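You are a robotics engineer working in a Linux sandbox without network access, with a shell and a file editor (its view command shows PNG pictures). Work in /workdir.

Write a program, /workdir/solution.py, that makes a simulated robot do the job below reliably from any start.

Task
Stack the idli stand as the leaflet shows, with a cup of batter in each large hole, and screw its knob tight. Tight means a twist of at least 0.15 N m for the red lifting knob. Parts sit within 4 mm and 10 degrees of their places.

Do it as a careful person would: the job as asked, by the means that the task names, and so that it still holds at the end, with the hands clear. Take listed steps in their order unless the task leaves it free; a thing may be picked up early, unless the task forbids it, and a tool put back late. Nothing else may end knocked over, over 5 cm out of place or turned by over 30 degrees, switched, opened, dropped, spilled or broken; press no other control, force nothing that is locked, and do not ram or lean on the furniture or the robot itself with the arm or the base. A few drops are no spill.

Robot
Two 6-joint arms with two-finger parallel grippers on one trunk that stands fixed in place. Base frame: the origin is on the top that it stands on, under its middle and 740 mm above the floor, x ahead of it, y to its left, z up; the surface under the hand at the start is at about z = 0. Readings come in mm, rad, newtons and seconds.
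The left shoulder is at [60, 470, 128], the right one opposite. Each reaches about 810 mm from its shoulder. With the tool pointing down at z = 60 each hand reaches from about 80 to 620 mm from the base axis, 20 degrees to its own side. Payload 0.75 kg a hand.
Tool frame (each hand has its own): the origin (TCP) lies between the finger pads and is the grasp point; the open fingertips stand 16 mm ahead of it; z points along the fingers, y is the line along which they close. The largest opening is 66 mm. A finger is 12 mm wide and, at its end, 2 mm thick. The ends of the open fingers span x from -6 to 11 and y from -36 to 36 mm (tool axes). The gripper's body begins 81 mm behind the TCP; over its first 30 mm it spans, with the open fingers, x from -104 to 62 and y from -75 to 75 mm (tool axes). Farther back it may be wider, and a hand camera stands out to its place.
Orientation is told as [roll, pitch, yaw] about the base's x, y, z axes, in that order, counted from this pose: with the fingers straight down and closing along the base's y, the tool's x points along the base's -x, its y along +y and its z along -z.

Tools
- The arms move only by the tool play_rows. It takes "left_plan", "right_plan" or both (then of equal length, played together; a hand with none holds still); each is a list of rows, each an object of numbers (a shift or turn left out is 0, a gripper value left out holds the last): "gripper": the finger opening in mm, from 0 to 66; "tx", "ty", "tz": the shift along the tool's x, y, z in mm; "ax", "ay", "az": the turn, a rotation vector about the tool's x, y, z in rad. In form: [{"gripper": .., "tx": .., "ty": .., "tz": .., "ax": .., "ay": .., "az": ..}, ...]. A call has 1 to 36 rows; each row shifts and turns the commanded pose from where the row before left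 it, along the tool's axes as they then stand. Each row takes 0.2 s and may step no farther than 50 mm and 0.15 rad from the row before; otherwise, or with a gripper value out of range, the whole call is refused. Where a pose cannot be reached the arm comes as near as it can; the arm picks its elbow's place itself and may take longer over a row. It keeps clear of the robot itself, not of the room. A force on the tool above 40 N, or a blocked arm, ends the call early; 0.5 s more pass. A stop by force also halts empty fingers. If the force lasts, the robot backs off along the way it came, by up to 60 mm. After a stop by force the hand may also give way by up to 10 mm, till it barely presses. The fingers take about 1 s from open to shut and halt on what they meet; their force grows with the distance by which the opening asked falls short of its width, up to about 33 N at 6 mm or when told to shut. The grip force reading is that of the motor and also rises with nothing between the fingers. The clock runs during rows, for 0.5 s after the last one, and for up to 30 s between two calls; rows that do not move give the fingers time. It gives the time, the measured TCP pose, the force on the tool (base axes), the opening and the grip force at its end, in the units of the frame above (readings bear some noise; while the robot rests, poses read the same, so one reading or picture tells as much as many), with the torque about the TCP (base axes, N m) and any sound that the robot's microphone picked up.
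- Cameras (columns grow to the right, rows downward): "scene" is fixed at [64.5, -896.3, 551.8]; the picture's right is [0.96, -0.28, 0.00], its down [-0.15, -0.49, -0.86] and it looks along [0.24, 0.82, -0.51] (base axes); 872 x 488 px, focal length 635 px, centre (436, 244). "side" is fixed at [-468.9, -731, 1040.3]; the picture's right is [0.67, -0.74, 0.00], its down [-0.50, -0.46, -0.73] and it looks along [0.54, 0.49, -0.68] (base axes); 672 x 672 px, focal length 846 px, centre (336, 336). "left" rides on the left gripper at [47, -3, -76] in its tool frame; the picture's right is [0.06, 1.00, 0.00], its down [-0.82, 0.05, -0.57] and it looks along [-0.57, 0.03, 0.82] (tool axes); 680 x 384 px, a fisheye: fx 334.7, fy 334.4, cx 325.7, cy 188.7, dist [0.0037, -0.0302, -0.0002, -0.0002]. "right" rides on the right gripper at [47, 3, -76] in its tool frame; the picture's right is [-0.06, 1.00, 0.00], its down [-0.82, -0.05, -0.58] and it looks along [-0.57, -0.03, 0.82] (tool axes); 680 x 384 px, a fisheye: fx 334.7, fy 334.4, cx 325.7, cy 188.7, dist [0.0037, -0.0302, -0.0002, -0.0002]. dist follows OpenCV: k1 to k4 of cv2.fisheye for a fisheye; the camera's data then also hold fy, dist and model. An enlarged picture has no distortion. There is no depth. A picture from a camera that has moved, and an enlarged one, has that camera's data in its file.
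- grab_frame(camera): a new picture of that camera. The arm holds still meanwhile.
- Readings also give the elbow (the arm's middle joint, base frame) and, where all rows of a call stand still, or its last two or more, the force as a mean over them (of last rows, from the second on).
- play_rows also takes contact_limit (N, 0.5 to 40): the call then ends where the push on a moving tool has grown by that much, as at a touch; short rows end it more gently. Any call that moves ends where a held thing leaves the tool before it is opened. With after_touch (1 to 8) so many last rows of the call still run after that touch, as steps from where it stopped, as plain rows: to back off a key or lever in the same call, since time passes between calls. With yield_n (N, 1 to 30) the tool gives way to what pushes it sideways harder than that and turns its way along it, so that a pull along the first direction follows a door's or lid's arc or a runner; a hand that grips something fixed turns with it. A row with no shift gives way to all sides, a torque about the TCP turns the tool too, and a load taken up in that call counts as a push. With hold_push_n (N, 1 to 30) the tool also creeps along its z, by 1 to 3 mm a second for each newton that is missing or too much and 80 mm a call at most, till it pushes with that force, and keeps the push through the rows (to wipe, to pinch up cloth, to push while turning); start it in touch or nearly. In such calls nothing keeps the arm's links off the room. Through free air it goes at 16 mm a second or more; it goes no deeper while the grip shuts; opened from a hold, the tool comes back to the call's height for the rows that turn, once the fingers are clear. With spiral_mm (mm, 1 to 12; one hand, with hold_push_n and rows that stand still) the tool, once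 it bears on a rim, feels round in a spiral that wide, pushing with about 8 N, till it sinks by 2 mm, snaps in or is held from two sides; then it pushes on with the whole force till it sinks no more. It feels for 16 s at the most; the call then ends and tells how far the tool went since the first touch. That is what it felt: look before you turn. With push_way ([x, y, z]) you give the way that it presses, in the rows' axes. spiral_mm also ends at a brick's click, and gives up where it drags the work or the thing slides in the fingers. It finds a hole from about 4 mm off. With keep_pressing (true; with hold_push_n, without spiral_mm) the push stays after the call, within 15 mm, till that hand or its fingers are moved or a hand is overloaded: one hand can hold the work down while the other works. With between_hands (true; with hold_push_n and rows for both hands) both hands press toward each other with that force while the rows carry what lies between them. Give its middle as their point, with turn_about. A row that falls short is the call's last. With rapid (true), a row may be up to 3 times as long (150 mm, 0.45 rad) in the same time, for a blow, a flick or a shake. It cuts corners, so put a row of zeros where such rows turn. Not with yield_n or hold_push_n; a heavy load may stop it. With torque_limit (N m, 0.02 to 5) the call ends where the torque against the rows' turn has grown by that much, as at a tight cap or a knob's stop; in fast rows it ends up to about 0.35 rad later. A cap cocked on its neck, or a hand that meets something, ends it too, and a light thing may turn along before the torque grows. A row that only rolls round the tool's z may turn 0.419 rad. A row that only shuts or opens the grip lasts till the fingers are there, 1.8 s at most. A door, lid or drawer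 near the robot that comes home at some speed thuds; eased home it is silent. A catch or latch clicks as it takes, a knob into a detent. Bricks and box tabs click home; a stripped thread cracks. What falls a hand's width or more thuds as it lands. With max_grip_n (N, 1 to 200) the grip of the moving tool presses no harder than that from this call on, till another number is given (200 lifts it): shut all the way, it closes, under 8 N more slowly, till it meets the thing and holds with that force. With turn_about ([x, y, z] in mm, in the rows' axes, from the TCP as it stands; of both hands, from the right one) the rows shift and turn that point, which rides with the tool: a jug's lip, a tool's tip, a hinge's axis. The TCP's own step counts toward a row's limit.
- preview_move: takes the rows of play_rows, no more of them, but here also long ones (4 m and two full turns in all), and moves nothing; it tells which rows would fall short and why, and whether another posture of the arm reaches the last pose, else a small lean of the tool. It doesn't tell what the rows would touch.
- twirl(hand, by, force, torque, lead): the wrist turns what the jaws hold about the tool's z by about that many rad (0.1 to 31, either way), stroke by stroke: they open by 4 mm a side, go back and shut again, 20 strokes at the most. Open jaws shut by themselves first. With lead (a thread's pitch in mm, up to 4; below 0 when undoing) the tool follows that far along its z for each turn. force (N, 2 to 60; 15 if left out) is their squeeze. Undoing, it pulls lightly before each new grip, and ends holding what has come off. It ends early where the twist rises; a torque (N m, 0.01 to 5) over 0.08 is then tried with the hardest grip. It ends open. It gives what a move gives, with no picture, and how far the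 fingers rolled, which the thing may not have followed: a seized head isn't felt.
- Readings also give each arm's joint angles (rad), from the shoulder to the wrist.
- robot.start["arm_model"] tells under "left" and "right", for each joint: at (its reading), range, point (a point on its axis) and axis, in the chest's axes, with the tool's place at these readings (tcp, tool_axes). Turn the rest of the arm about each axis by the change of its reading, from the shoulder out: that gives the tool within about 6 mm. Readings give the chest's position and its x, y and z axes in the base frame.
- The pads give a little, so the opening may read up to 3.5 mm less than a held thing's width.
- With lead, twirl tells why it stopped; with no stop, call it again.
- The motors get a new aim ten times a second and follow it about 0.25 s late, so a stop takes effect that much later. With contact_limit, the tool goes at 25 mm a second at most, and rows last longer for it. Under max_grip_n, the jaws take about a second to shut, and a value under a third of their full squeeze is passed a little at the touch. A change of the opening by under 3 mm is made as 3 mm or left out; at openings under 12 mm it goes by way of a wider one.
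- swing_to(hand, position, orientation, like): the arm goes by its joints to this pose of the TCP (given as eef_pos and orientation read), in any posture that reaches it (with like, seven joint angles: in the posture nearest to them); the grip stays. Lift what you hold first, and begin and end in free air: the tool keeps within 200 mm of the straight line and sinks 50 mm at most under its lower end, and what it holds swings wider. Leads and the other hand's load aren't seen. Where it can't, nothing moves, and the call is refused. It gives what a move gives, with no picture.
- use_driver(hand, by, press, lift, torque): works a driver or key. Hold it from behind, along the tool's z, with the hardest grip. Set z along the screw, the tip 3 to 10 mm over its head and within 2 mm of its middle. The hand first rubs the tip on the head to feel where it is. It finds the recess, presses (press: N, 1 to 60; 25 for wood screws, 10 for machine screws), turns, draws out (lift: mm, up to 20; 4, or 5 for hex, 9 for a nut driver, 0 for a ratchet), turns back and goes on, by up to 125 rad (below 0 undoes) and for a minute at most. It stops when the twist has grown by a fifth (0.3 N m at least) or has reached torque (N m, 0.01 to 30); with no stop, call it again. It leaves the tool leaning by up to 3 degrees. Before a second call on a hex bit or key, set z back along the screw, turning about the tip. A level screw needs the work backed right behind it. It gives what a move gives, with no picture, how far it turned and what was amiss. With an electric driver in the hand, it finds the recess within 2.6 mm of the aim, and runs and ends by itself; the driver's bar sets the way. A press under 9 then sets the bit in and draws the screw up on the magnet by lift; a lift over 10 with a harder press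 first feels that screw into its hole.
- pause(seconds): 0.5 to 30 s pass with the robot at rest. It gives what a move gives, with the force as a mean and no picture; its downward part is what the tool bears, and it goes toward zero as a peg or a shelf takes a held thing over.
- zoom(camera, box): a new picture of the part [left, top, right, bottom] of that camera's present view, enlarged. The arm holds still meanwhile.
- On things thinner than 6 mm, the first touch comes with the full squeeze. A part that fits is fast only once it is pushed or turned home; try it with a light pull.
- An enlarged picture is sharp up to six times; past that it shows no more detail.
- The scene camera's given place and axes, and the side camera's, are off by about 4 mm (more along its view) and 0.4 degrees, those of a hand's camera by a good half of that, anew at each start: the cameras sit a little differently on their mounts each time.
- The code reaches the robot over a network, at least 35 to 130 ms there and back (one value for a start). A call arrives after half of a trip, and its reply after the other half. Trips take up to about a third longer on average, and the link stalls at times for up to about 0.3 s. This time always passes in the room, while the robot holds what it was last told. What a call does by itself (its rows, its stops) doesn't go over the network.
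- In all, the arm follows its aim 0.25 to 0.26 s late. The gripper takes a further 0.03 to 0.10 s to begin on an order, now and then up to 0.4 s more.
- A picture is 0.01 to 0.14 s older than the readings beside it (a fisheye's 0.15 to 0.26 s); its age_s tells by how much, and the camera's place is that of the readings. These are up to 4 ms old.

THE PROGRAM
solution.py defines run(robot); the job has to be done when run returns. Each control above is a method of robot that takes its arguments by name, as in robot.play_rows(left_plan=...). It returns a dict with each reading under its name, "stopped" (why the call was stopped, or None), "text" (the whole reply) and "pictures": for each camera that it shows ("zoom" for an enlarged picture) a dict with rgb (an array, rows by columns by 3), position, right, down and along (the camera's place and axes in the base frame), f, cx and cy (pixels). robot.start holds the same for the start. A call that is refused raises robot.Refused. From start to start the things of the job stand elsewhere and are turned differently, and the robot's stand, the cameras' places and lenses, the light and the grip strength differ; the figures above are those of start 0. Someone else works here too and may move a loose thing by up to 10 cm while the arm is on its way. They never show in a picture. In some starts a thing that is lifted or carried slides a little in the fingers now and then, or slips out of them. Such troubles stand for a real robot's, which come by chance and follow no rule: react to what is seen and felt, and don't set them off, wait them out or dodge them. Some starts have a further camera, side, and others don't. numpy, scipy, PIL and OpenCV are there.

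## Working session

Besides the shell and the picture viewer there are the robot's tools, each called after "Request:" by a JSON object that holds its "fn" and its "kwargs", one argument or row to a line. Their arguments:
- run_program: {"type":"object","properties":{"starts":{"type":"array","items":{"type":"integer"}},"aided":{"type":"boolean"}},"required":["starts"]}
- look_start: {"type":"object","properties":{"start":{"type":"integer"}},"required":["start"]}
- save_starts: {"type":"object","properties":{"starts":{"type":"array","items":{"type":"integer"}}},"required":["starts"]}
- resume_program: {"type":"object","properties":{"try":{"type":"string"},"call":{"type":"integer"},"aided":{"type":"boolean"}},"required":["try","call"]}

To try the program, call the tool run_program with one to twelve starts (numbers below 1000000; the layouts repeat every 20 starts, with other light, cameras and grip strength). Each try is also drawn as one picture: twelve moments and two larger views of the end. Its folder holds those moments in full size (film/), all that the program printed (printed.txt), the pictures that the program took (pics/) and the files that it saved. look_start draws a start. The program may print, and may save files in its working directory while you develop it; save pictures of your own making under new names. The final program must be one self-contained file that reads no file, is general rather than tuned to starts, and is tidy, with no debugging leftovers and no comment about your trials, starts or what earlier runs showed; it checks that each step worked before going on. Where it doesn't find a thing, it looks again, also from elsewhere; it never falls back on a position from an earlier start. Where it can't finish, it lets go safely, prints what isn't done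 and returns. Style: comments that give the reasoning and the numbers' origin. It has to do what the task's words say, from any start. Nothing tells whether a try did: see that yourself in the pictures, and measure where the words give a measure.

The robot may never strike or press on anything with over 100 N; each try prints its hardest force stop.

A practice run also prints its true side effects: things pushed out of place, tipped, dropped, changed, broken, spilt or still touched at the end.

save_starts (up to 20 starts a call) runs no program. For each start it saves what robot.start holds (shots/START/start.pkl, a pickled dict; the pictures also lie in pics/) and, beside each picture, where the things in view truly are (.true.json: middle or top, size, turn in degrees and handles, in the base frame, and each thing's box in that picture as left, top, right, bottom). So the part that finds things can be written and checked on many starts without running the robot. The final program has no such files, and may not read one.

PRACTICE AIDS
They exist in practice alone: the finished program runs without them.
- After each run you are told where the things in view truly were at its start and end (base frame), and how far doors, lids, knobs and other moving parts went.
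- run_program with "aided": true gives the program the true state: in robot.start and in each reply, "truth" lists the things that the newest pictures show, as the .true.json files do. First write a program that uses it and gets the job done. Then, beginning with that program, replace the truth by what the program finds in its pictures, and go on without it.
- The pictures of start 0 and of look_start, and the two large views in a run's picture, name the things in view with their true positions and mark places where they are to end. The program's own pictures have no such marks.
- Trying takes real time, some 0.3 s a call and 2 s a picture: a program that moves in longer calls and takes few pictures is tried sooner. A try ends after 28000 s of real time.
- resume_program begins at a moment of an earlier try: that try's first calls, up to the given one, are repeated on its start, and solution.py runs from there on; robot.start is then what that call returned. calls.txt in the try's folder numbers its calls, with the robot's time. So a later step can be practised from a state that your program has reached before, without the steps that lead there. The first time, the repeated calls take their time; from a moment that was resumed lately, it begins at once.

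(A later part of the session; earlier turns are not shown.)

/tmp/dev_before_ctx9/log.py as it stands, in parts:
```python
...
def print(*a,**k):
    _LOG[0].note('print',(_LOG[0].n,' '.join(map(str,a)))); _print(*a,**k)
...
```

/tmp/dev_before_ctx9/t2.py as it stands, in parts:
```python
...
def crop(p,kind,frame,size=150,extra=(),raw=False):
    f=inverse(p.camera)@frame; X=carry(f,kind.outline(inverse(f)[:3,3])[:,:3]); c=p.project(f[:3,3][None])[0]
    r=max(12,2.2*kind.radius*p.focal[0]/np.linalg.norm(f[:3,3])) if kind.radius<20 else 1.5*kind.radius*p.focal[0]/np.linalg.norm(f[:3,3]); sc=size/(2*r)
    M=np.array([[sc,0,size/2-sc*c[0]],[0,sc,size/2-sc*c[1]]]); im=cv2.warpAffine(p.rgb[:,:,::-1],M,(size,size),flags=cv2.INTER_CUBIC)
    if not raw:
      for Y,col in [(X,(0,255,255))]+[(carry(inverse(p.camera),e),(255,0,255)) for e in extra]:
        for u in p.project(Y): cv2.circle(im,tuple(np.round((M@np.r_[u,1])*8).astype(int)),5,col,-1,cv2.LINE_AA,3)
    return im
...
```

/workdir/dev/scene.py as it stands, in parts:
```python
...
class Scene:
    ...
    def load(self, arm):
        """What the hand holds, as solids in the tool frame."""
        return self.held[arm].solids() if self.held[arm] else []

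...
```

View /workdir/pics/m.png

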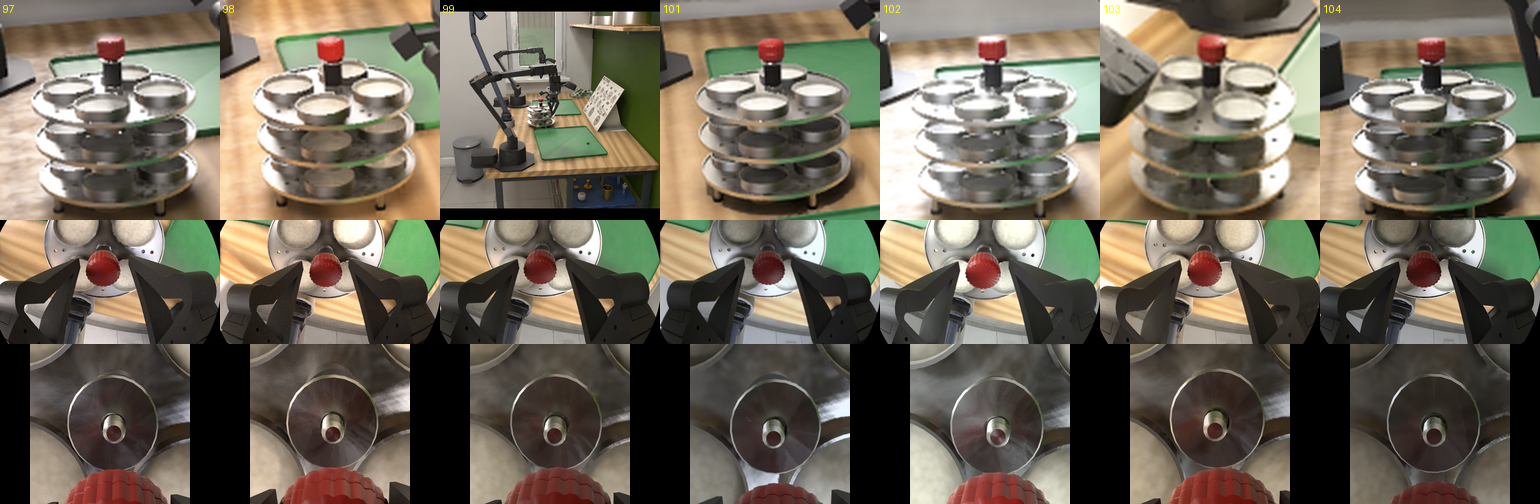

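```bash
cd /workdir && cmp solution.py dev/final_A.py
```

```text
(no output)
```

Request:
{"fn": "run_program", "kwargs": {
  "starts": [2080,2160,1057,1029,1039,2020,105,106,107,108,111,112]
}}

```text
start 2080: the program ran to its end; ended at 1380 s after 627 calls; force stops 0; side effects: none; picture: runs/040_start2080/film.png
truly, at the start (base frame, mm): idli stand base middle [398.0, 4.0, 82.0], turned -93.0 degrees; idli cup middle [244.0, 471.0, 19.0], turned -91.0 degrees; idli cup middle [243.0, 379.0, 19.0], turned -91.0 degrees; idli cup middle [241.0, 287.0, 19.0], turned -91.0 degrees; idli cup middle [240.0, 195.0, 19.0], turned -91.0 degrees; black spacer middle [248.0, -154.0, 18.0], turned -89.0 degrees; holed idli plate middle [422.0, -210.0, 13.0], turned -89.0 degrees; idli cup middle [349.0, 469.0, 19.0], turned -91.0 degrees; idli cup middle [348.0, 378.0, 19.0], turned -91.0 degrees; idli cup middle [346.0, 286.0, 19.0], turned -91.0 degrees; idli cup middle [345.0, 194.0, 19.0], turned -91.0 degrees; black spacer middle [249.0, -209.0, 18.0], turned -89.0 degrees; holed idli plate middle [290.0, -400.0, 13.0], turned -89.0 degrees; idli cup middle [454.0, 468.0, 19.0], turned -91.0 degrees; idli cup middle [453.0, 376.0, 19.0], turned -91.0 degrees; idli cup middle [451.0, 284.0, 19.0], turned -91.0 degrees
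truly, at the end (base frame, mm): idli stand base middle [211.0, -5.0, 82.0], turned -69.0 degrees; idli cup middle [258.0, -24.0, 109.0], turned 30.0 degrees; idli cup middle [231.0, 42.0, 65.0], turned 105.0 degrees; idli cup middle [231.0, 42.0, 22.0], turned 149.0 degrees; idli cup middle [257.0, -25.0, 22.0], turned -2.0 degrees; holed idli plate middle [211.0, -5.0, 73.0], turned -69.0 degrees; idli cup middle [164.0, 15.0, 109.0], turned -87.0 degrees; idli cup middle [164.0, 16.0, 65.0], turned -9.0 degrees; idli cup middle [257.0, -25.0, 65.0], turned -76.0 degrees; idli cup middle [191.0, -51.0, 22.0], turned 98.0 degrees; black spacer middle [211.0, -5.0, 95.0], turned 47.0 degrees; holed idli plate middle [211.0, -5.0, 117.0], turned 22.0 degrees; idli cup middle [230.0, 42.0, 109.0], turned -177.0 degrees; idli cup middle [191.0, -51.0, 109.0], turned -34.0 degrees; idli cup middle [190.0, -51.0, 65.0], turned 66.0 degrees; black spacer middle [211.0, -5.0, 139.0], turned 89.0 degrees
Setback at the plate of tier 3: stopped in row 8 (right hand): the held thing left the tool; the commanded pose is now the measured one
Setback at the plate of tier 3: the plate is not in its place
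Done: the stand is stacked, and its knob is tightened to about 0.32 N m.

start 2160: the program ran to its end; ended at 1537 s after 711 calls; force stops 1, the hardest at 45 N; side effects: none; picture: runs/040_start2160/film.png
truly, at the start (base frame, mm): idli stand base middle [398.0, 4.0, 82.0], turned -93.0 degrees; idli cup middle [244.0, 471.0, 19.0], turned -91.0 degrees; idli cup middle [243.0, 379.0, 19.0], turned -91.0 degrees; idli cup middle [241.0, 287.0, 19.0], turned -91.0 degrees; idli cup middle [240.0, 195.0, 19.0], turned -91.0 degrees; black spacer middle [248.0, -154.0, 18.0], turned -89.0 degrees; holed idli plate middle [422.0, -210.0, 13.0], turned -89.0 degrees; idli cup middle [349.0, 469.0, 19.0], turned -91.0 degrees; idli cup middle [348.0, 378.0, 19.0], turned -91.0 degrees; idli cup middle [346.0, 286.0, 19.0], turned -91.0 degrees; idli cup middle [345.0, 194.0, 19.0], turned -91.0 degrees; black spacer middle [249.0, -209.0, 18.0], turned -89.0 degrees; holed idli plate middle [290.0, -400.0, 13.0], turned -89.0 degrees; idli cup middle [454.0, 468.0, 19.0], turned -91.0 degrees; idli cup middle [453.0, 376.0, 19.0], turned -91.0 degrees; idli cup middle [451.0, 284.0, 19.0], turned -91.0 degrees
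truly, at the end (base frame, mm): idli stand base middle [218.0, -1.0, 82.0], turned -74.0 degrees; idli cup middle [263.0, -25.0, 109.0], turned 101.0 degrees; idli cup middle [244.0, 43.0, 65.0], turned 88.0 degrees; idli cup middle [242.0, 44.0, 22.0], turned 143.0 degrees; idli cup middle [262.0, -25.0, 22.0], turned -1.0 degrees; black spacer middle [219.0, 0.0, 51.0], turned 40.0 degrees; holed idli plate middle [218.0, -1.0, 73.0], turned 14.0 degrees; idli cup middle [174.0, 23.0, 109.0], turned -105.0 degrees; idli cup middle [175.0, 25.0, 65.0], turned -2.0 degrees; idli cup middle [262.0, -27.0, 65.0], turned -81.0 degrees; idli cup middle [194.0, -45.0, 22.0], turned 93.0 degrees; black spacer middle [219.0, 0.0, 95.0], turned 41.0 degrees; holed idli plate middle [218.0, 0.0, 117.0], turned -73.0 degrees; idli cup middle [242.0, 44.0, 109.0], turned -171.0 degrees; idli cup middle [195.0, -45.0, 109.0], turned -40.0 degrees; idli cup middle [192.0, -44.0, 65.0], turned 58.0 degrees
Setback at the plate of tier 2: stopped in row 11 (right hand): the held thing left the tool; the commanded pose is now the measured one
Setback at the plate of tier 2: the plate is not in its place
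Setback at the plate of tier 2: the fingers shut to 34 mm instead of on the plate
Setback at the plate of tier 2: the plate was no longer where it had been seen
Setback at the plate of tier 2: stopped in row 15 (right hand): the force on the tool passed its limit at 45 N (the readings are from after the stop); the commanded pose is now the measured one
Setback at cup 2 of tier 3: stopped in row 11 (left hand): the held thing left the tool; the commanded pose is now the measured one
Setback at cup 2 of tier 3: the cup is not in its place
Done: the stand is stacked, and its knob is tightened to about 0.35 N m.

start 1057: the program ran to its end; ended at 1370 s after 600 calls; force stops 0; side effects: none; picture: runs/040_start1057/film.png
truly, at the start (base frame, mm): idli stand base middle [375.0, -2.0, 82.0], turned -90.0 degrees; idli cup middle [251.0, 457.0, 19.0], turned -88.0 degrees; idli cup middle [254.0, 365.0, 19.0], turned -88.0 degrees; idli cup middle [256.0, 273.0, 19.0], turned -88.0 degrees; idli cup middle [259.0, 181.0, 19.0], turned -88.0 degrees; black spacer middle [256.0, -170.0, 18.0], turned -90.0 degrees; holed idli plate middle [429.0, -230.0, 13.0], turned -90.0 degrees; idli cup middle [356.0, 460.0, 19.0], turned -88.0 degrees; idli cup middle [359.0, 368.0, 19.0], turned -88.0 degrees; idli cup middle [361.0, 276.0, 19.0], turned -88.0 degrees; idli cup middle [364.0, 184.0, 19.0], turned -88.0 degrees; black spacer middle [256.0, -225.0, 18.0], turned -90.0 degrees; holed idli plate middle [293.0, -417.0, 13.0], turned -90.0 degrees; idli cup middle [461.0, 463.0, 19.0], turned -88.0 degrees; idli cup middle [463.0, 371.0, 19.0], turned -88.0 degrees; idli cup middle [466.0, 279.0, 19.0], turned -88.0 degrees
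truly, at the end (base frame, mm): idli stand base middle [207.0, -4.0, 82.0], turned -65.0 degrees; idli cup middle [255.0, -21.0, 109.0], turned 25.0 degrees; idli cup middle [254.0, -22.0, 65.0], turned 85.0 degrees; idli cup middle [160.0, 14.0, 22.0], turned 39.0 degrees; idli cup middle [190.0, -51.0, 22.0], turned -172.0 degrees; black spacer middle [207.0, -5.0, 51.0], turned 44.0 degrees; holed idli plate middle [207.0, -4.0, 73.0], turned -65.0 degrees; idli cup middle [159.0, 12.0, 109.0], turned -84.0 degrees; idli cup middle [224.0, 43.0, 65.0], turned -149.0 degrees; idli cup middle [224.0, 43.0, 22.0], turned -136.0 degrees; idli cup middle [254.0, -22.0, 22.0], turned 98.0 degrees; black spacer middle [207.0, -4.0, 95.0], turned 46.0 degrees; holed idli plate middle [207.0, -4.0, 117.0], turned 26.0 degrees; idli cup middle [223.0, 44.0, 109.0], turned -162.0 degrees; idli cup middle [191.0, -53.0, 109.0], turned -23.0 degrees; idli cup middle [159.0, 13.0, 65.0], turned 32.0 degrees
Done: the stand is stacked, and its knob is tightened to about 0.32 N m.

start 1029: the program ran to its end; ended at 1376 s after 616 calls; force stops 0; side effects: none; picture: runs/040_start1029/film.png
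truly, at the start (base frame, mm): idli stand base middle [372.0, 10.0, 82.0], turned -88.0 degrees; idli cup middle [241.0, 455.0, 19.0], turned -89.0 degrees; idli cup middle [242.0, 363.0, 19.0], turned -89.0 degrees; idli cup middle [243.0, 271.0, 19.0], turned -89.0 degrees; idli cup middle [245.0, 179.0, 19.0], turned -89.0 degrees; black spacer middle [252.0, -155.0, 18.0], turned -91.0 degrees; holed idli plate middle [423.0, -219.0, 13.0], turned -91.0 degrees; idli cup middle [346.0, 456.0, 19.0], turned -89.0 degrees; idli cup middle [347.0, 364.0, 19.0], turned -89.0 degrees; idli cup middle [348.0, 272.0, 19.0], turned -89.0 degrees; idli cup middle [350.0, 180.0, 19.0], turned -89.0 degrees; black spacer middle [251.0, -210.0, 18.0], turned -91.0 degrees; holed idli plate middle [284.0, -403.0, 13.0], turned -91.0 degrees; idli cup middle [451.0, 457.0, 19.0], turned -89.0 degrees; idli cup middle [452.0, 365.0, 19.0], turned -89.0 degrees; idli cup middle [453.0, 273.0, 19.0], turned -89.0 degrees
truly, at the end (base frame, mm): idli stand base middle [214.0, 0.0, 82.0], turned -68.0 degrees; idli cup middle [261.0, -19.0, 109.0], turned 26.0 degrees; idli cup middle [167.0, 20.0, 65.0], turned 33.0 degrees; idli cup middle [168.0, 20.0, 22.0], turned -140.0 degrees; idli cup middle [260.0, -21.0, 22.0], turned 4.0 degrees; black spacer middle [215.0, 0.0, 51.0], turned 28.0 degrees; holed idli plate middle [214.0, 0.0, 73.0], turned -69.0 degrees; idli cup middle [167.0, 18.0, 109.0], turned -88.0 degrees; idli cup middle [234.0, 46.0, 65.0], turned -153.0 degrees; idli cup middle [193.0, -46.0, 65.0], turned 109.0 degrees; idli cup middle [194.0, -46.0, 22.0], turned 94.0 degrees; holed idli plate middle [214.0, 0.0, 117.0], turned 23.0 degrees; idli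 cup middle [233.0, 47.0, 109.0], turned -165.0 degrees; idli cup middle [195.0, -48.0, 109.0], turned -35.0 degrees; idli cup middle [260.0, -21.0, 65.0], turned 93.0 degrees; idli cup middle [234.0, 47.0, 22.0], turned 159.0 degrees
Done: the stand is stacked, and its knob is tightened to about 0.29 N m.

start 1039: the program ran to its end; ended at 1370 s after 616 calls; force stops 0; side effects: none; picture: runs/040_start1039/film.png
truly, at the start (base frame, mm): idli stand base middle [382.0, 50.0, 82.0], turned -90.0 degrees; idli cup middle [236.0, 490.0, 19.0], turned -89.0 degrees; idli cup middle [238.0, 398.0, 19.0], turned -89.0 degrees; idli cup middle [240.0, 306.0, 19.0], turned -89.0 degrees; idli cup middle [242.0, 214.0, 19.0], turned -89.0 degrees; black spacer middle [233.0, -131.0, 18.0], turned -85.0 degrees; holed idli plate middle [411.0, -175.0, 13.0], turned -85.0 degrees; idli cup middle [341.0, 493.0, 19.0], turned -89.0 degrees; idli cup middle [343.0, 401.0, 19.0], turned -89.0 degrees; idli cup middle [345.0, 309.0, 19.0], turned -89.0 degrees; idli cup middle [347.0, 217.0, 19.0], turned -89.0 degrees; black spacer middle [238.0, -186.0, 18.0], turned -85.0 degrees; holed idli plate middle [292.0, -374.0, 13.0], turned -85.0 degrees; idli cup middle [446.0, 495.0, 19.0], turned -89.0 degrees; idli cup middle [448.0, 403.0, 19.0], turned -89.0 degrees; idli cup middle [450.0, 311.0, 19.0], turned -89.0 degrees
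truly, at the end (base frame, mm): idli stand base middle [217.0, -13.0, 82.0], turned -73.0 degrees; idli cup middle [261.0, -37.0, 109.0], turned 26.0 degrees; idli cup middle [173.0, 12.0, 65.0], turned 28.0 degrees; idli cup middle [172.0, 10.0, 22.0], turned 30.0 degrees; idli cup middle [194.0, -58.0, 22.0], turned -174.0 degrees; black spacer middle [217.0, -13.0, 51.0], turned -99.0 degrees; holed idli plate middle [217.0, -13.0, 73.0], turned -163.0 degrees; idli cup middle [241.0, 32.0, 109.0], turned -175.0 degrees; idli cup middle [241.0, 32.0, 65.0], turned -152.0 degrees; idli cup middle [193.0, -57.0, 65.0], turned 107.0 degrees; idli cup middle [262.0, -36.0, 22.0], turned 83.0 degrees; black spacer middle [217.0, -13.0, 95.0], turned 26.0 degrees; holed idli plate middle [217.0, -13.0, 117.0], turned -73.0 degrees; idli cup middle [172.0, 11.0, 109.0], turned -14.0 degrees; idli cup middle [192.0, -57.0, 109.0], turned -38.0 degrees; idli cup middle [262.0, -37.0, 65.0], turned 96.0 degrees
Done: the stand is stacked, and its knob is tightened to about 0.34 N m.

start 2020: the program ran to its end; ended at 1363 s after 615 calls; force stops 0; side effects: none; picture: runs/040_start2020/film.png
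truly, at the start (base frame, mm): idli stand base middle [398.0, 4.0, 82.0], turned -93.0 degrees; idli cup middle [244.0, 471.0, 19.0], turned -91.0 degrees; idli cup middle [243.0, 379.0, 19.0], turned -91.0 degrees; idli cup middle [241.0, 287.0, 19.0], turned -91.0 degrees; idli cup middle [240.0, 195.0, 19.0], turned -91.0 degrees; black spacer middle [248.0, -154.0, 18.0], turned -89.0 degrees; holed idli plate middle [422.0, -210.0, 13.0], turned -89.0 degrees; idli cup middle [349.0, 469.0, 19.0], turned -91.0 degrees; idli cup middle [348.0, 377.0, 19.0], turned -91.0 degrees; idli cup middle [346.0, 285.0, 19.0], turned -91.0 degrees; idli cup middle [345.0, 193.0, 19.0], turned -91.0 degrees; black spacer middle [249.0, -209.0, 18.0], turned -89.0 degrees; holed idli plate middle [289.0, -400.0, 13.0], turned -89.0 degrees; idli cup middle [454.0, 468.0, 19.0], turned -91.0 degrees; idli cup middle [453.0, 376.0, 19.0], turned -91.0 degrees; idli cup middle [451.0, 284.0, 19.0], turned -91.0 degrees
truly, at the end (base frame, mm): idli stand base middle [215.0, -1.0, 82.0], turned -73.0 degrees; idli cup middle [260.0, -24.0, 109.0], turned 16.0 degrees; idli cup middle [240.0, 45.0, 65.0], turned 94.0 degrees; idli cup middle [239.0, 44.0, 22.0], turned 140.0 degrees; idli cup middle [260.0, -25.0, 22.0], turned -6.0 degrees; black spacer middle [215.0, -1.0, 51.0], turned 27.0 degrees; holed idli plate middle [215.0, 0.0, 73.0], turned -74.0 degrees; idli cup middle [238.0, 44.0, 109.0], turned -171.0 degrees; idli cup middle [170.0, 24.0, 65.0], turned -7.0 degrees; idli cup middle [260.0, -26.0, 65.0], turned -73.0 degrees; idli cup middle [192.0, -45.0, 22.0], turned 96.0 degrees; holed idli plate middle [215.0, 0.0, 117.0], turned -72.0 degrees;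 idli cup middle [170.0, 23.0, 109.0], turned -15.0 degrees; idli cup middle [192.0, -45.0, 109.0], turned -38.0 degrees; idli cup middle [191.0, -44.0, 65.0], turned -158.0 degrees; idli cup middle [171.0, 23.0, 22.0], turned -19.0 degrees
Done: the stand is stacked, and its knob is tightened to about 0.32 N m.

start 105: the program ran to its end; ended at 1338 s after 605 calls; force stops 0; side effects: none; picture: runs/040_start105/film.png
truly, at the start (base frame, mm): idli stand base middle [382.0, 0.0, 82.0], turned -90.0 degrees; idli cup middle [253.0, 461.0, 19.0], turned -95.0 degrees; idli cup middle [246.0, 369.0, 19.0], turned -95.0 degrees; idli cup middle [239.0, 278.0, 19.0], turned -95.0 degrees; idli cup middle [231.0, 186.0, 19.0], turned -95.0 degrees; black spacer middle [263.0, -145.0, 18.0], turned -91.0 degrees; holed idli plate middle [435.0, -207.0, 13.0], turned -91.0 degrees; idli cup middle [358.0, 453.0, 19.0], turned -95.0 degrees; idli cup middle [351.0, 361.0, 19.0], turned -95.0 degrees; idli cup middle [343.0, 269.0, 19.0], turned -95.0 degrees; idli cup middle [336.0, 178.0, 19.0], turned -95.0 degrees; black spacer middle [262.0, -200.0, 18.0], turned -91.0 degrees; holed idli plate middle [295.0, -392.0, 13.0], turned -91.0 degrees; idli cup middle [463.0, 444.0, 19.0], turned -95.0 degrees; idli cup middle [455.0, 353.0, 19.0], turned -95.0 degrees; idli cup middle [448.0, 261.0, 19.0], turned -95.0 degrees
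truly, at the end (base frame, mm): idli stand base middle [202.0, -4.0, 82.0], turned -63.0 degrees; idli cup middle [249.0, -20.0, 109.0], turned 26.0 degrees; idli cup middle [153.0, 13.0, 65.0], turned -172.0 degrees; idli cup middle [154.0, 12.0, 22.0], turned 27.0 degrees; idli cup middle [186.0, -52.0, 22.0], turned -170.0 degrees; holed idli plate middle [201.0, -4.0, 73.0], turned -64.0 degrees; idli cup middle [153.0, 13.0, 109.0], turned -88.0 degrees; idli cup middle [218.0, 44.0, 65.0], turned -159.0 degrees; idli cup middle [249.0, -20.0, 65.0], turned -70.0 degrees; idli cup middle [249.0, -20.0, 22.0], turned 88.0 degrees; holed idli plate middle [201.0, -4.0, 117.0], turned -64.0 degrees; idli cup middle [217.0, 44.0, 109.0], turned -168.0 degrees; idli cup middle [185.0, -52.0, 109.0], turned -36.0 degrees; idli cup middle [184.0, -51.0, 65.0], turned -11.0 degrees; black spacer middle [202.0, -4.0, 139.0], turned 95.0 degrees; steel washer middle [201.0, -4.0, 154.0], turned -74.0 degrees
Setback at cup 2 of tier 2: stopped in row 21 (left hand): the held thing left the tool; the commanded pose is now the measured one
Setback at cup 2 of tier 2: the cup is not in its place
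Done: the stand is stacked, and its knob is tightened to about 0.33 N m.

start 106: the program ran to its end; ended at 1346 s after 610 calls; force stops 0; side effects: none; picture: runs/040_start106/film.png
truly, at the start (base frame, mm): idli stand base middle [369.0, 4.0, 82.0], turned -95.0 degrees; idli cup middle [234.0, 460.0, 19.0], turned -87.0 degrees; idli cup middle [239.0, 368.0, 19.0], turned -87.0 degrees; idli cup middle [243.0, 276.0, 19.0], turned -87.0 degrees; idli cup middle [248.0, 185.0, 19.0], turned -87.0 degrees; black spacer middle [250.0, -159.0, 18.0], turned -92.0 degrees; holed idli plate middle [421.0, -224.0, 13.0], turned -92.0 degrees; idli cup middle [339.0, 465.0, 19.0], turned -87.0 degrees; idli cup middle [344.0, 373.0, 19.0], turned -87.0 degrees; idli cup middle [348.0, 282.0, 19.0], turned -87.0 degrees; idli cup middle [353.0, 190.0, 19.0], turned -87.0 degrees; black spacer middle [249.0, -214.0, 18.0], turned -92.0 degrees; holed idli plate middle [280.0, -407.0, 13.0], turned -92.0 degrees; idli cup middle [444.0, 470.0, 19.0], turned -87.0 degrees; idli cup middle [448.0, 379.0, 19.0], turned -87.0 degrees; idli cup middle [453.0, 287.0, 19.0], turned -87.0 degrees
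truly, at the end (base frame, mm): idli stand base middle [213.0, -3.0, 82.0], turned -71.0 degrees; idli cup middle [189.0, -48.0, 109.0], turned -85.0 degrees; idli cup middle [190.0, -48.0, 65.0], turned 102.0 degrees; idli cup middle [235.0, 42.0, 22.0], turned -42.0 degrees; idli cup middle [258.0, -26.0, 22.0], turned 1.0 degrees; black spacer middle [214.0, -3.0, 51.0], turned 37.0 degrees; holed idli plate middle [213.0, -3.0, 73.0], turned -72.0 degrees; idli cup middle [235.0, 42.0, 109.0], turned -61.0 degrees; idli cup middle [167.0, 19.0, 65.0], turned -7.0 degrees; idli cup middle [258.0, -26.0, 65.0], turned -72.0 degrees; idli cup middle [190.0, -48.0, 22.0], turned 102.0 degrees; black spacer middle [213.0, -3.0, 95.0], turned 42.0 degrees; holed idli plate middle [212.0, -3.0, 117.0], turned 18.0 degrees; idli cup middle [167.0, 20.0, 109.0], turned -7.0 degrees; idli cup middle [257.0, -26.0, 109.0], turned 64.0 degrees; idli cup middle [235.0, 42.0, 65.0], turned 151.0 degrees
Setback at cup 3 of tier 1: the cup was no longer where it had been seen
Done: the stand is stacked, and its knob is tightened to about 0.32 N m.

start 107: the program ran to its end; ended at 1355 s after 601 calls; force stops 0; side effects: none; picture: runs/040_start107/film.png
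truly, at the start (base frame, mm): idli stand base middle [364.0, -20.0, 82.0], turned -83.0 degrees; idli cup middle [251.0, 457.0, 19.0], turned -94.0 degrees; idli cup middle [244.0, 365.0, 19.0], turned -94.0 degrees; idli cup middle [238.0, 273.0, 19.0], turned -94.0 degrees; idli cup middle [231.0, 182.0, 19.0], turned -94.0 degrees; black spacer middle [254.0, -182.0, 18.0], turned -90.0 degrees; holed idli plate middle [427.0, -242.0, 13.0], turned -90.0 degrees; idli cup middle [356.0, 450.0, 19.0], turned -94.0 degrees; idli cup middle [349.0, 358.0, 19.0], turned -94.0 degrees; idli cup middle [343.0, 266.0, 19.0], turned -94.0 degrees; idli cup middle [336.0, 174.0, 19.0], turned -94.0 degrees; black spacer middle [254.0, -237.0, 18.0], turned -90.0 degrees; holed idli plate middle [291.0, -429.0, 13.0], turned -90.0 degrees; idli cup middle [460.0, 442.0, 19.0], turned -94.0 degrees; idli cup middle [454.0, 350.0, 19.0], turned -94.0 degrees; idli cup middle [447.0, 259.0, 19.0], turned -94.0 degrees
truly, at the end (base frame, mm): idli stand base middle [216.0, 0.0, 82.0], turned -71.0 degrees; idli cup middle [262.0, -20.0, 109.0], turned 16.0 degrees; idli cup middle [172.0, 25.0, 65.0], turned 28.0 degrees; idli cup middle [171.0, 23.0, 22.0], turned 30.0 degrees; idli cup middle [194.0, -45.0, 22.0], turned -180.0 degrees; holed idli plate middle [217.0, 1.0, 73.0], turned -73.0 degrees; idli cup middle [170.0, 22.0, 109.0], turned -98.0 degrees; idli cup middle [241.0, 45.0, 65.0], turned -157.0 degrees; idli cup middle [193.0, -43.0, 65.0], turned 106.0 degrees; idli cup middle [261.0, -23.0, 22.0], turned 78.0 degrees; black spacer middle [217.0, 1.0, 95.0], turned 38.0 degrees; holed idli plate middle [216.0, 1.0, 117.0], turned -160.0 degrees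; idli cup middle [238.0, 47.0, 109.0], turned -176.0 degrees; idli cup middle [195.0, -45.0, 109.0], turned -39.0 degrees; idli cup middle [261.0, -24.0, 65.0], turned 76.0 degrees; idli cup middle [239.0, 45.0, 22.0], turned -138.0 degrees
Done: the stand is stacked, and its knob is tightened to about 0.33 N m.

start 108: the program ran to its end; ended at 1433 s after 632 calls; force stops 0; side effects: none; picture: runs/040_start108/film.png
truly, at the start (base frame, mm): idli stand base middle [400.0, 6.0, 82.0], turned -92.0 degrees; idli cup middle [252.0, 474.0, 19.0], turned -94.0 degrees; idli cup middle [245.0, 383.0, 19.0], turned -94.0 degrees; idli cup middle [238.0, 291.0, 19.0], turned -94.0 degrees; idli cup middle [232.0, 199.0, 19.0], turned -94.0 degrees; black spacer middle [261.0, -166.0, 18.0], turned -91.0 degrees; holed idli plate middle [432.0, -230.0, 13.0], turned -91.0 degrees; idli cup middle [356.0, 467.0, 19.0], turned -94.0 degrees; idli cup middle [350.0, 375.0, 19.0], turned -94.0 degrees; idli cup middle [343.0, 283.0, 19.0], turned -94.0 degrees; idli cup middle [337.0, 192.0, 19.0], turned -94.0 degrees; black spacer middle [259.0, -221.0, 18.0], turned -91.0 degrees; holed idli plate middle [292.0, -414.0, 13.0], turned -91.0 degrees; idli cup middle [461.0, 459.0, 19.0], turned -94.0 degrees; idli cup middle [455.0, 368.0, 19.0], turned -94.0 degrees; idli cup middle [448.0, 276.0, 19.0], turned -94.0 degrees
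truly, at the end (base frame, mm): idli stand base middle [220.0, 1.0, 82.0], turned -71.0 degrees; idli cup middle [267.0, -20.0, 109.0], turned 19.0 degrees; idli cup middle [243.0, 48.0, 65.0], turned 98.0 degrees; idli cup middle [175.0, 24.0, 22.0], turned -16.0 degrees; idli cup middle [266.0, -21.0, 22.0], turned -3.0 degrees; black spacer middle [220.0, 0.0, 51.0], turned 37.0 degrees; holed idli plate middle [220.0, 1.0, 73.0], turned -72.0 degrees; idli cup middle [175.0, 23.0, 109.0], turned -95.0 degrees; idli cup middle [175.0, 25.0, 65.0], turned -5.0 degrees; idli cup middle [266.0, -21.0, 65.0], turned -77.0 degrees; idli cup middle [198.0, -44.0, 22.0], turned 93.0 degrees; black spacer middle [221.0, 1.0, 95.0], turned 40.0 degrees; holed idli plate middle [221.0, 1.0, 117.0], turned 20.0 degrees; idli cup middle [242.0, 47.0, 109.0], turned -173.0 degrees; idli cup middle [199.0, -44.0, 109.0], turned -42.0 degrees; idli cup middle [198.0, -44.0, 65.0], turned 93.0 degrees
Done: the stand is stacked, and its knob is tightened to about 0.33 N m.

start 111: the program ran to its end; ended at 1322 s after 598 calls; force stops 0; side effects: none; picture: runs/040_start111/film.png
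truly, at the start (base frame, mm): idli stand base middle [397.0, -3.0, 82.0], turned -92.0 degrees; idli cup middle [236.0, 452.0, 19.0], turned -88.0 degrees; idli cup middle [239.0, 360.0, 19.0], turned -88.0 degrees; idli cup middle [242.0, 268.0, 19.0], turned -88.0 degrees; idli cup middle [244.0, 176.0, 19.0], turned -88.0 degrees; black spacer middle [238.0, -159.0, 18.0], turned -88.0 degrees; holed idli plate middle [414.0, -213.0, 13.0], turned -88.0 degrees; idli cup middle [341.0, 455.0, 19.0], turned -88.0 degrees; idli cup middle [344.0, 363.0, 19.0], turned -88.0 degrees; idli cup middle [347.0, 271.0, 19.0], turned -88.0 degrees; idli cup middle [349.0, 179.0, 19.0], turned -88.0 degrees; black spacer middle [240.0, -214.0, 18.0], turned -88.0 degrees; holed idli plate middle [285.0, -405.0, 13.0], turned -88.0 degrees; idli cup middle [446.0, 459.0, 19.0], turned -88.0 degrees; idli cup middle [449.0, 367.0, 19.0], turned -88.0 degrees; idli cup middle [452.0, 275.0, 19.0], turned -88.0 degrees
truly, at the end (base frame, mm): idli stand base middle [219.0, 2.0, 82.0], turned -69.0 degrees; idli cup middle [265.0, -18.0, 109.0], turned 27.0 degrees; idli cup middle [240.0, 49.0, 65.0], turned 113.0 degrees; idli cup middle [239.0, 50.0, 22.0], turned 149.0 degrees; idli cup middle [265.0, -18.0, 22.0], turned 5.0 degrees; black spacer middle [219.0, 2.0, 51.0], turned 46.0 degrees; holed idli plate middle [219.0, 3.0, 73.0], turned -69.0 degrees; idli cup middle [173.0, 24.0, 109.0], turned -88.0 degrees; idli cup middle [172.0, 23.0, 65.0], turned -9.0 degrees; idli cup middle [264.0, -18.0, 65.0], turned -74.0 degrees; idli cup middle [199.0, -43.0, 22.0], turned 95.0 degrees; black spacer middle [220.0, 2.0, 95.0], turned 45.0 degrees; holed idli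 plate middle [219.0, 3.0, 117.0], turned 20.0 degrees; idli cup middle [241.0, 49.0, 109.0], turned -171.0 degrees; idli cup middle [198.0, -43.0, 109.0], turned -34.0 degrees; idli cup middle [198.0, -44.0, 65.0], turned 88.0 degrees
Done: the stand is stacked, and its knob is tightened to about 0.34 N m.

start 112: the program ran to its end; ended at 1343 s after 598 calls; force stops 0; side effects: none; picture: runs/040_start112/film.png
truly, at the start (base frame, mm): idli stand base middle [359.0, -1.0, 82.0], turned -98.0 degrees; idli cup middle [262.0, 453.0, 19.0], turned -90.0 degrees; idli cup middle [262.0, 361.0, 19.0], turned -90.0 degrees; idli cup middle [262.0, 269.0, 19.0], turned -90.0 degrees; idli cup middle [262.0, 177.0, 19.0], turned -90.0 degrees; black spacer middle [261.0, -165.0, 18.0], turned -90.0 degrees; holed idli plate middle [435.0, -224.0, 13.0], turned -90.0 degrees; idli cup middle [367.0, 453.0, 19.0], turned -90.0 degrees; idli cup middle [367.0, 361.0, 19.0], turned -90.0 degrees; idli cup middle [367.0, 269.0, 19.0], turned -90.0 degrees; idli cup middle [367.0, 177.0, 19.0], turned -90.0 degrees; black spacer middle [262.0, -220.0, 18.0], turned -90.0 degrees; holed idli plate middle [300.0, -412.0, 13.0], turned -90.0 degrees; idli cup middle [472.0, 453.0, 19.0], turned -90.0 degrees; idli cup middle [472.0, 361.0, 19.0], turned -90.0 degrees; idli cup middle [472.0, 269.0, 19.0], turned -90.0 degrees
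truly, at the end (base frame, mm): idli stand base middle [222.0, -2.0, 82.0], turned -81.0 degrees; idli cup middle [192.0, -43.0, 109.0], turned -99.0 degrees; idli cup middle [192.0, -43.0, 65.0], turned 86.0 degrees; idli cup middle [251.0, 39.0, 22.0], turned 135.0 degrees; idli cup middle [263.0, -31.0, 22.0], turned -9.0 degrees; holed idli plate middle [222.0, -2.0, 73.0], turned -82.0 degrees; idli cup middle [252.0, 38.0, 109.0], turned -76.0 degrees; idli cup middle [181.0, 28.0, 65.0], turned -16.0 degrees; idli cup middle [181.0, 27.0, 22.0], turned -14.0 degrees; idli cup middle [192.0, -43.0, 22.0], turned 93.0 degrees; holed idli plate middle [222.0, -2.0, 117.0], turned -172.0 degrees; idli cup middle [181.0, 28.0, 109.0], turned -17.0 degrees; idli cup middle [262.0, -32.0, 109.0], turned 56.0 degrees; idli cup middle [252.0, 38.0, 65.0], turned 139.0 degrees; idli cup middle [262.0, -32.0, 65.0], turned 176.0 degrees; black spacer middle [222.0, -2.0, 139.0], turned 81.0 degrees
Done: the stand is stacked, and its knob is tightened to about 0.33 N m.
```

```bash
cd /workdir && cmp solution.py dev/final_A.py && cmp solution.py runs/040_start2160/solution.py && echo same && python3 - <<'EOF'
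import glob,numpy as np,cv2
from PIL import Image,ImageDraw
runs=sorted(glob.glob('runs/040_start*'),key=lambda r:int(r.split('start')[1]))
H=220+124+130
W=Image.new('RGB',(6*220,2*H))
for i,r in enumerate(runs):
    x0,y0=i%6*220,i//6*H
    im=Image.open(sorted(glob.glob(r+'/film/*'))[-1]).convert('RGB'); a=np.array(im).astype(float)
    red=(a[...,0]>2.3*a[...,1])&(a[...,0]>2.3*a[...,2])&(a[...,0]>70)
    n,lab,st,c=cv2.connectedComponentsWithStats(red.astype(np.uint8)); box=(120,0,520,400)
    if n>1 and st[1:,4].max()>40:
        k=1+st[1:,4].argmax(); x,y=c[k]; s=max(st[k,2],10)*4.2; box=(x-s,y-.45*s,x+s,y+1.55*s)
    t=im.crop(tuple(map(int,box))).resize((220,220),Image.LANCZOS); ImageDraw.Draw(t).text((3,3),r.split('start')[1],fill='yellow'); W.paste(t,(x0,y0))
    W.paste(Image.open(sorted(glob.glob(r+'/pics/*_right.png'))[-1]).convert('RGB').resize((220,124),Image.LANCZOS),(x0,y0+220))
    W.paste(Image.open(sorted(glob.glob(r+'/pics/*zoom*.png'))[-1]).convert('RGB').resize((130,130),Image.LANCZOS),(x0+45,y0+344))
W.save('pics/m.png')
EOF
ls runs/040_start2160/pics | grep png | awk -F_ '$1>190 && $1<340' | tr '\n' ' '; grep -n swing_to runs/040_start2160/calls.txt | tr '\n' ';'
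```

```text
same
193_left.png 195_left.png 204_left.png 213_left.png 215_left.png 217_left.png 226_left.png 233_left.png 237_right.png 240_right.png 248_right.png 249_zoom.png 264_right.png 267_right.png 269_right.png 282_right.png 284_right.png 288_right.png 290_right.png 299_right.png 301_right.png 303_right.png 307_right.png 309_right.png 318_right.png 319_zoom.png 334_right.png 335_zoom.png 1:1 1.1 s swing_to;3:3 5.5 s swing_to;239:239 521.7 s swing_to;286:286 610.6 s swing_to;463:463 999.7 s swing_to;687:687 1500.9 s swing_to;
```

View /workdir/pics/m.png

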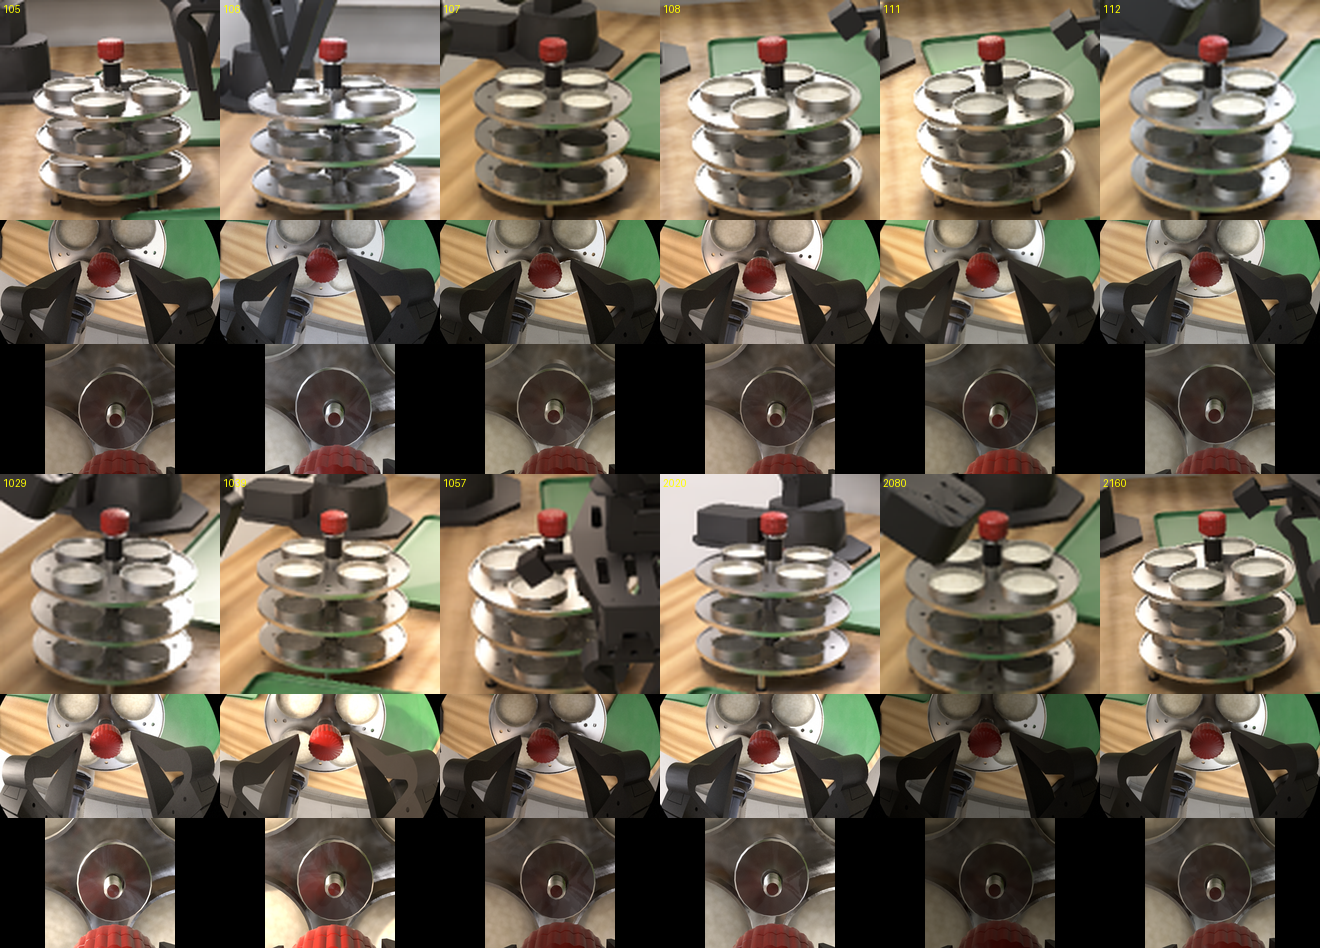

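```bash
cd /workdir && python3 - <<'EOF'
import glob,json
from PIL import Image,ImageDraw
fs=[f'runs/040_start2160/pics/{n}_right.png' for n in (264,267,269,282,284,288,290,299,301,303,307,309)]
W=Image.new('RGB',(1600,678))
for i,f in enumerate(fs):
    t=Image.open(f).convert('RGB').resize((400,226),Image.LANCZOS); p=json.load(open(f[:-3]+'json'))['position']
    ImageDraw.Draw(t).text((3,3),f.split('/')[-1][:3]+str([round(v) for v in p]),fill='yellow'); W.paste(t,(i%4*400,i//4*226))
W.save('pics/m.png')
EOF
sed -n 236,292p runs/040_start2160/calls.txt | awk '{printf "%s:%s:%s ",$1,int($2),substr($4,1,4)}'
```

```text
236:518:play 237:519:play 238:520:play 239:521:swin 240:527:play 241:527:grab 242:532:play 243:532:grab 244:533:play 245:534:play 246:538:play 247:538:grab 248:541:play 249:541:grab 250:543:play 251:545:play 252:546:play 253:547:play 254:548:play 255:551:play 256:553:play 257:553:grab 258:556:play 259:556:grab 260:561:play 261:561:grab 262:562:play 263:563:play 264:566:play 265:566:grab 266:569:play 267:569:grab 268:572:play 269:574:play 270:575:play 271:578:play 272:583:play 273:587:play 274:589:play 275:589:grab 276:589:zoom 277:592:play 278:593:play 279:596:play 280:598:play 281:601:play 282:604:play 283:607:play 284:608:play 285:609:play 286:610:swin 287:613:play 288:615:play 289:617:play 290:617:grab 291:617:zoom 292:620:play 
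```

View /workdir/pics/m.png

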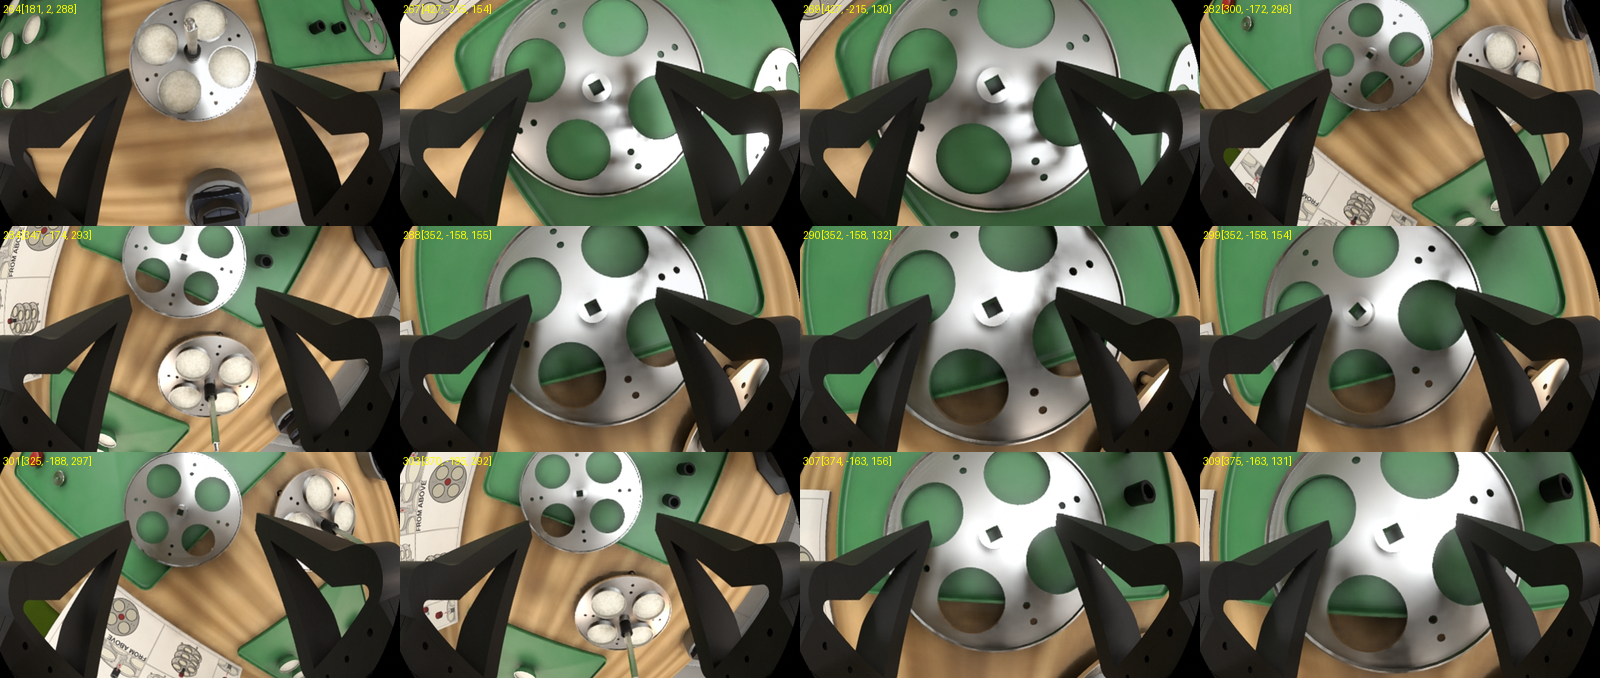

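```bash
cd /workdir && ls runs/040_start2160/film; sed -n 272,304p runs/040_start2160/calls.txt | cut -c1-160 | tr '\n' ';'; echo; python3 - <<'EOF'
import glob,json
from PIL import Image,ImageDraw
r='runs/040_start2160/pics/'
W=Image.new('RGB',(1488,768))
for i,(a,z) in enumerate((('318_right','319_zoom'),('334_right','335_zoom'))):
    W.paste(Image.open(r+a+'.png').convert('RGB'),(0,384*i)); W.paste(Image.open(r+z+'.png').convert('RGB').resize((384,384)),(680,384*i))
    print(a,{k:v for k,v in json.load(open(r+a+'.json')).items() if k in('position','right','along')})
fs=sorted(glob.glob('runs/040_start2160/film/*'),key=lambda f:abs(int(f.split('_')[-1][:-5])-607))[:2]
for i,f in enumerate(sorted(fs)):
    t=Image.open(f).convert('RGB').resize((424,265)); ImageDraw.Draw(t).text((3,3),f.split('/')[-1],fill='yellow'); W.paste(t,(1064,384*i))
W.save('pics/m.png')
EOF
```

```text
00_0s.png
01_37s.png
02_106s.png
03_158s.png
04_257s.png
05_357s.png
06_549s.png
07_755s.png
08_931s.png
09_1090s.png
10_1342s.png
11_1537s.png
272 583.9 s play_rows;273 587.3 s play_rows;274 589.3 s play_rows;275 589.4 s grab_frame;276 589.5 s zoom;277 592.5 s play_rows;278 593.8 s play_rows;279 596.3 s play_rows;280 598.7 s play_rows;281 601.5 s play_rows;282 604.4 s play_rows;283 607.9 s play_rows;284 608.8 s play_rows;285 609.8 s play_rows;286 610.6 s swing_to;287 613.6 s play_rows;288 615.8 s play_rows;289 617.1 s play_rows;290 617.2 s grab_frame;291 617.4 s zoom;292 620.3 s play_rows;293 621.7 s play_rows;294 624.0 s play_rows;295 626.4 s play_rows;296 628.8 s play_rows;297 631.2 s play_rows;298 634.0 s play_rows;299 637.0 s play_rows;300 641.4 s play_rows;301 643.0 s play_rows;302 644.0 s play_rows;303 646.8 s play_rows;304 646.8 s grab_frame;
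318_right {'position': [178.1, 25.5, 284.7], 'right': [-0.1455, -0.9891, 0.0211], 'along': [-0.0807, -0.0093, -0.9967]}
334_right {'position': [176.0, 15.3, 283.1], 'right': [-0.3182, -0.9478, -0.0165], 'along': [-0.0695, 0.0406, -0.9968]}
```

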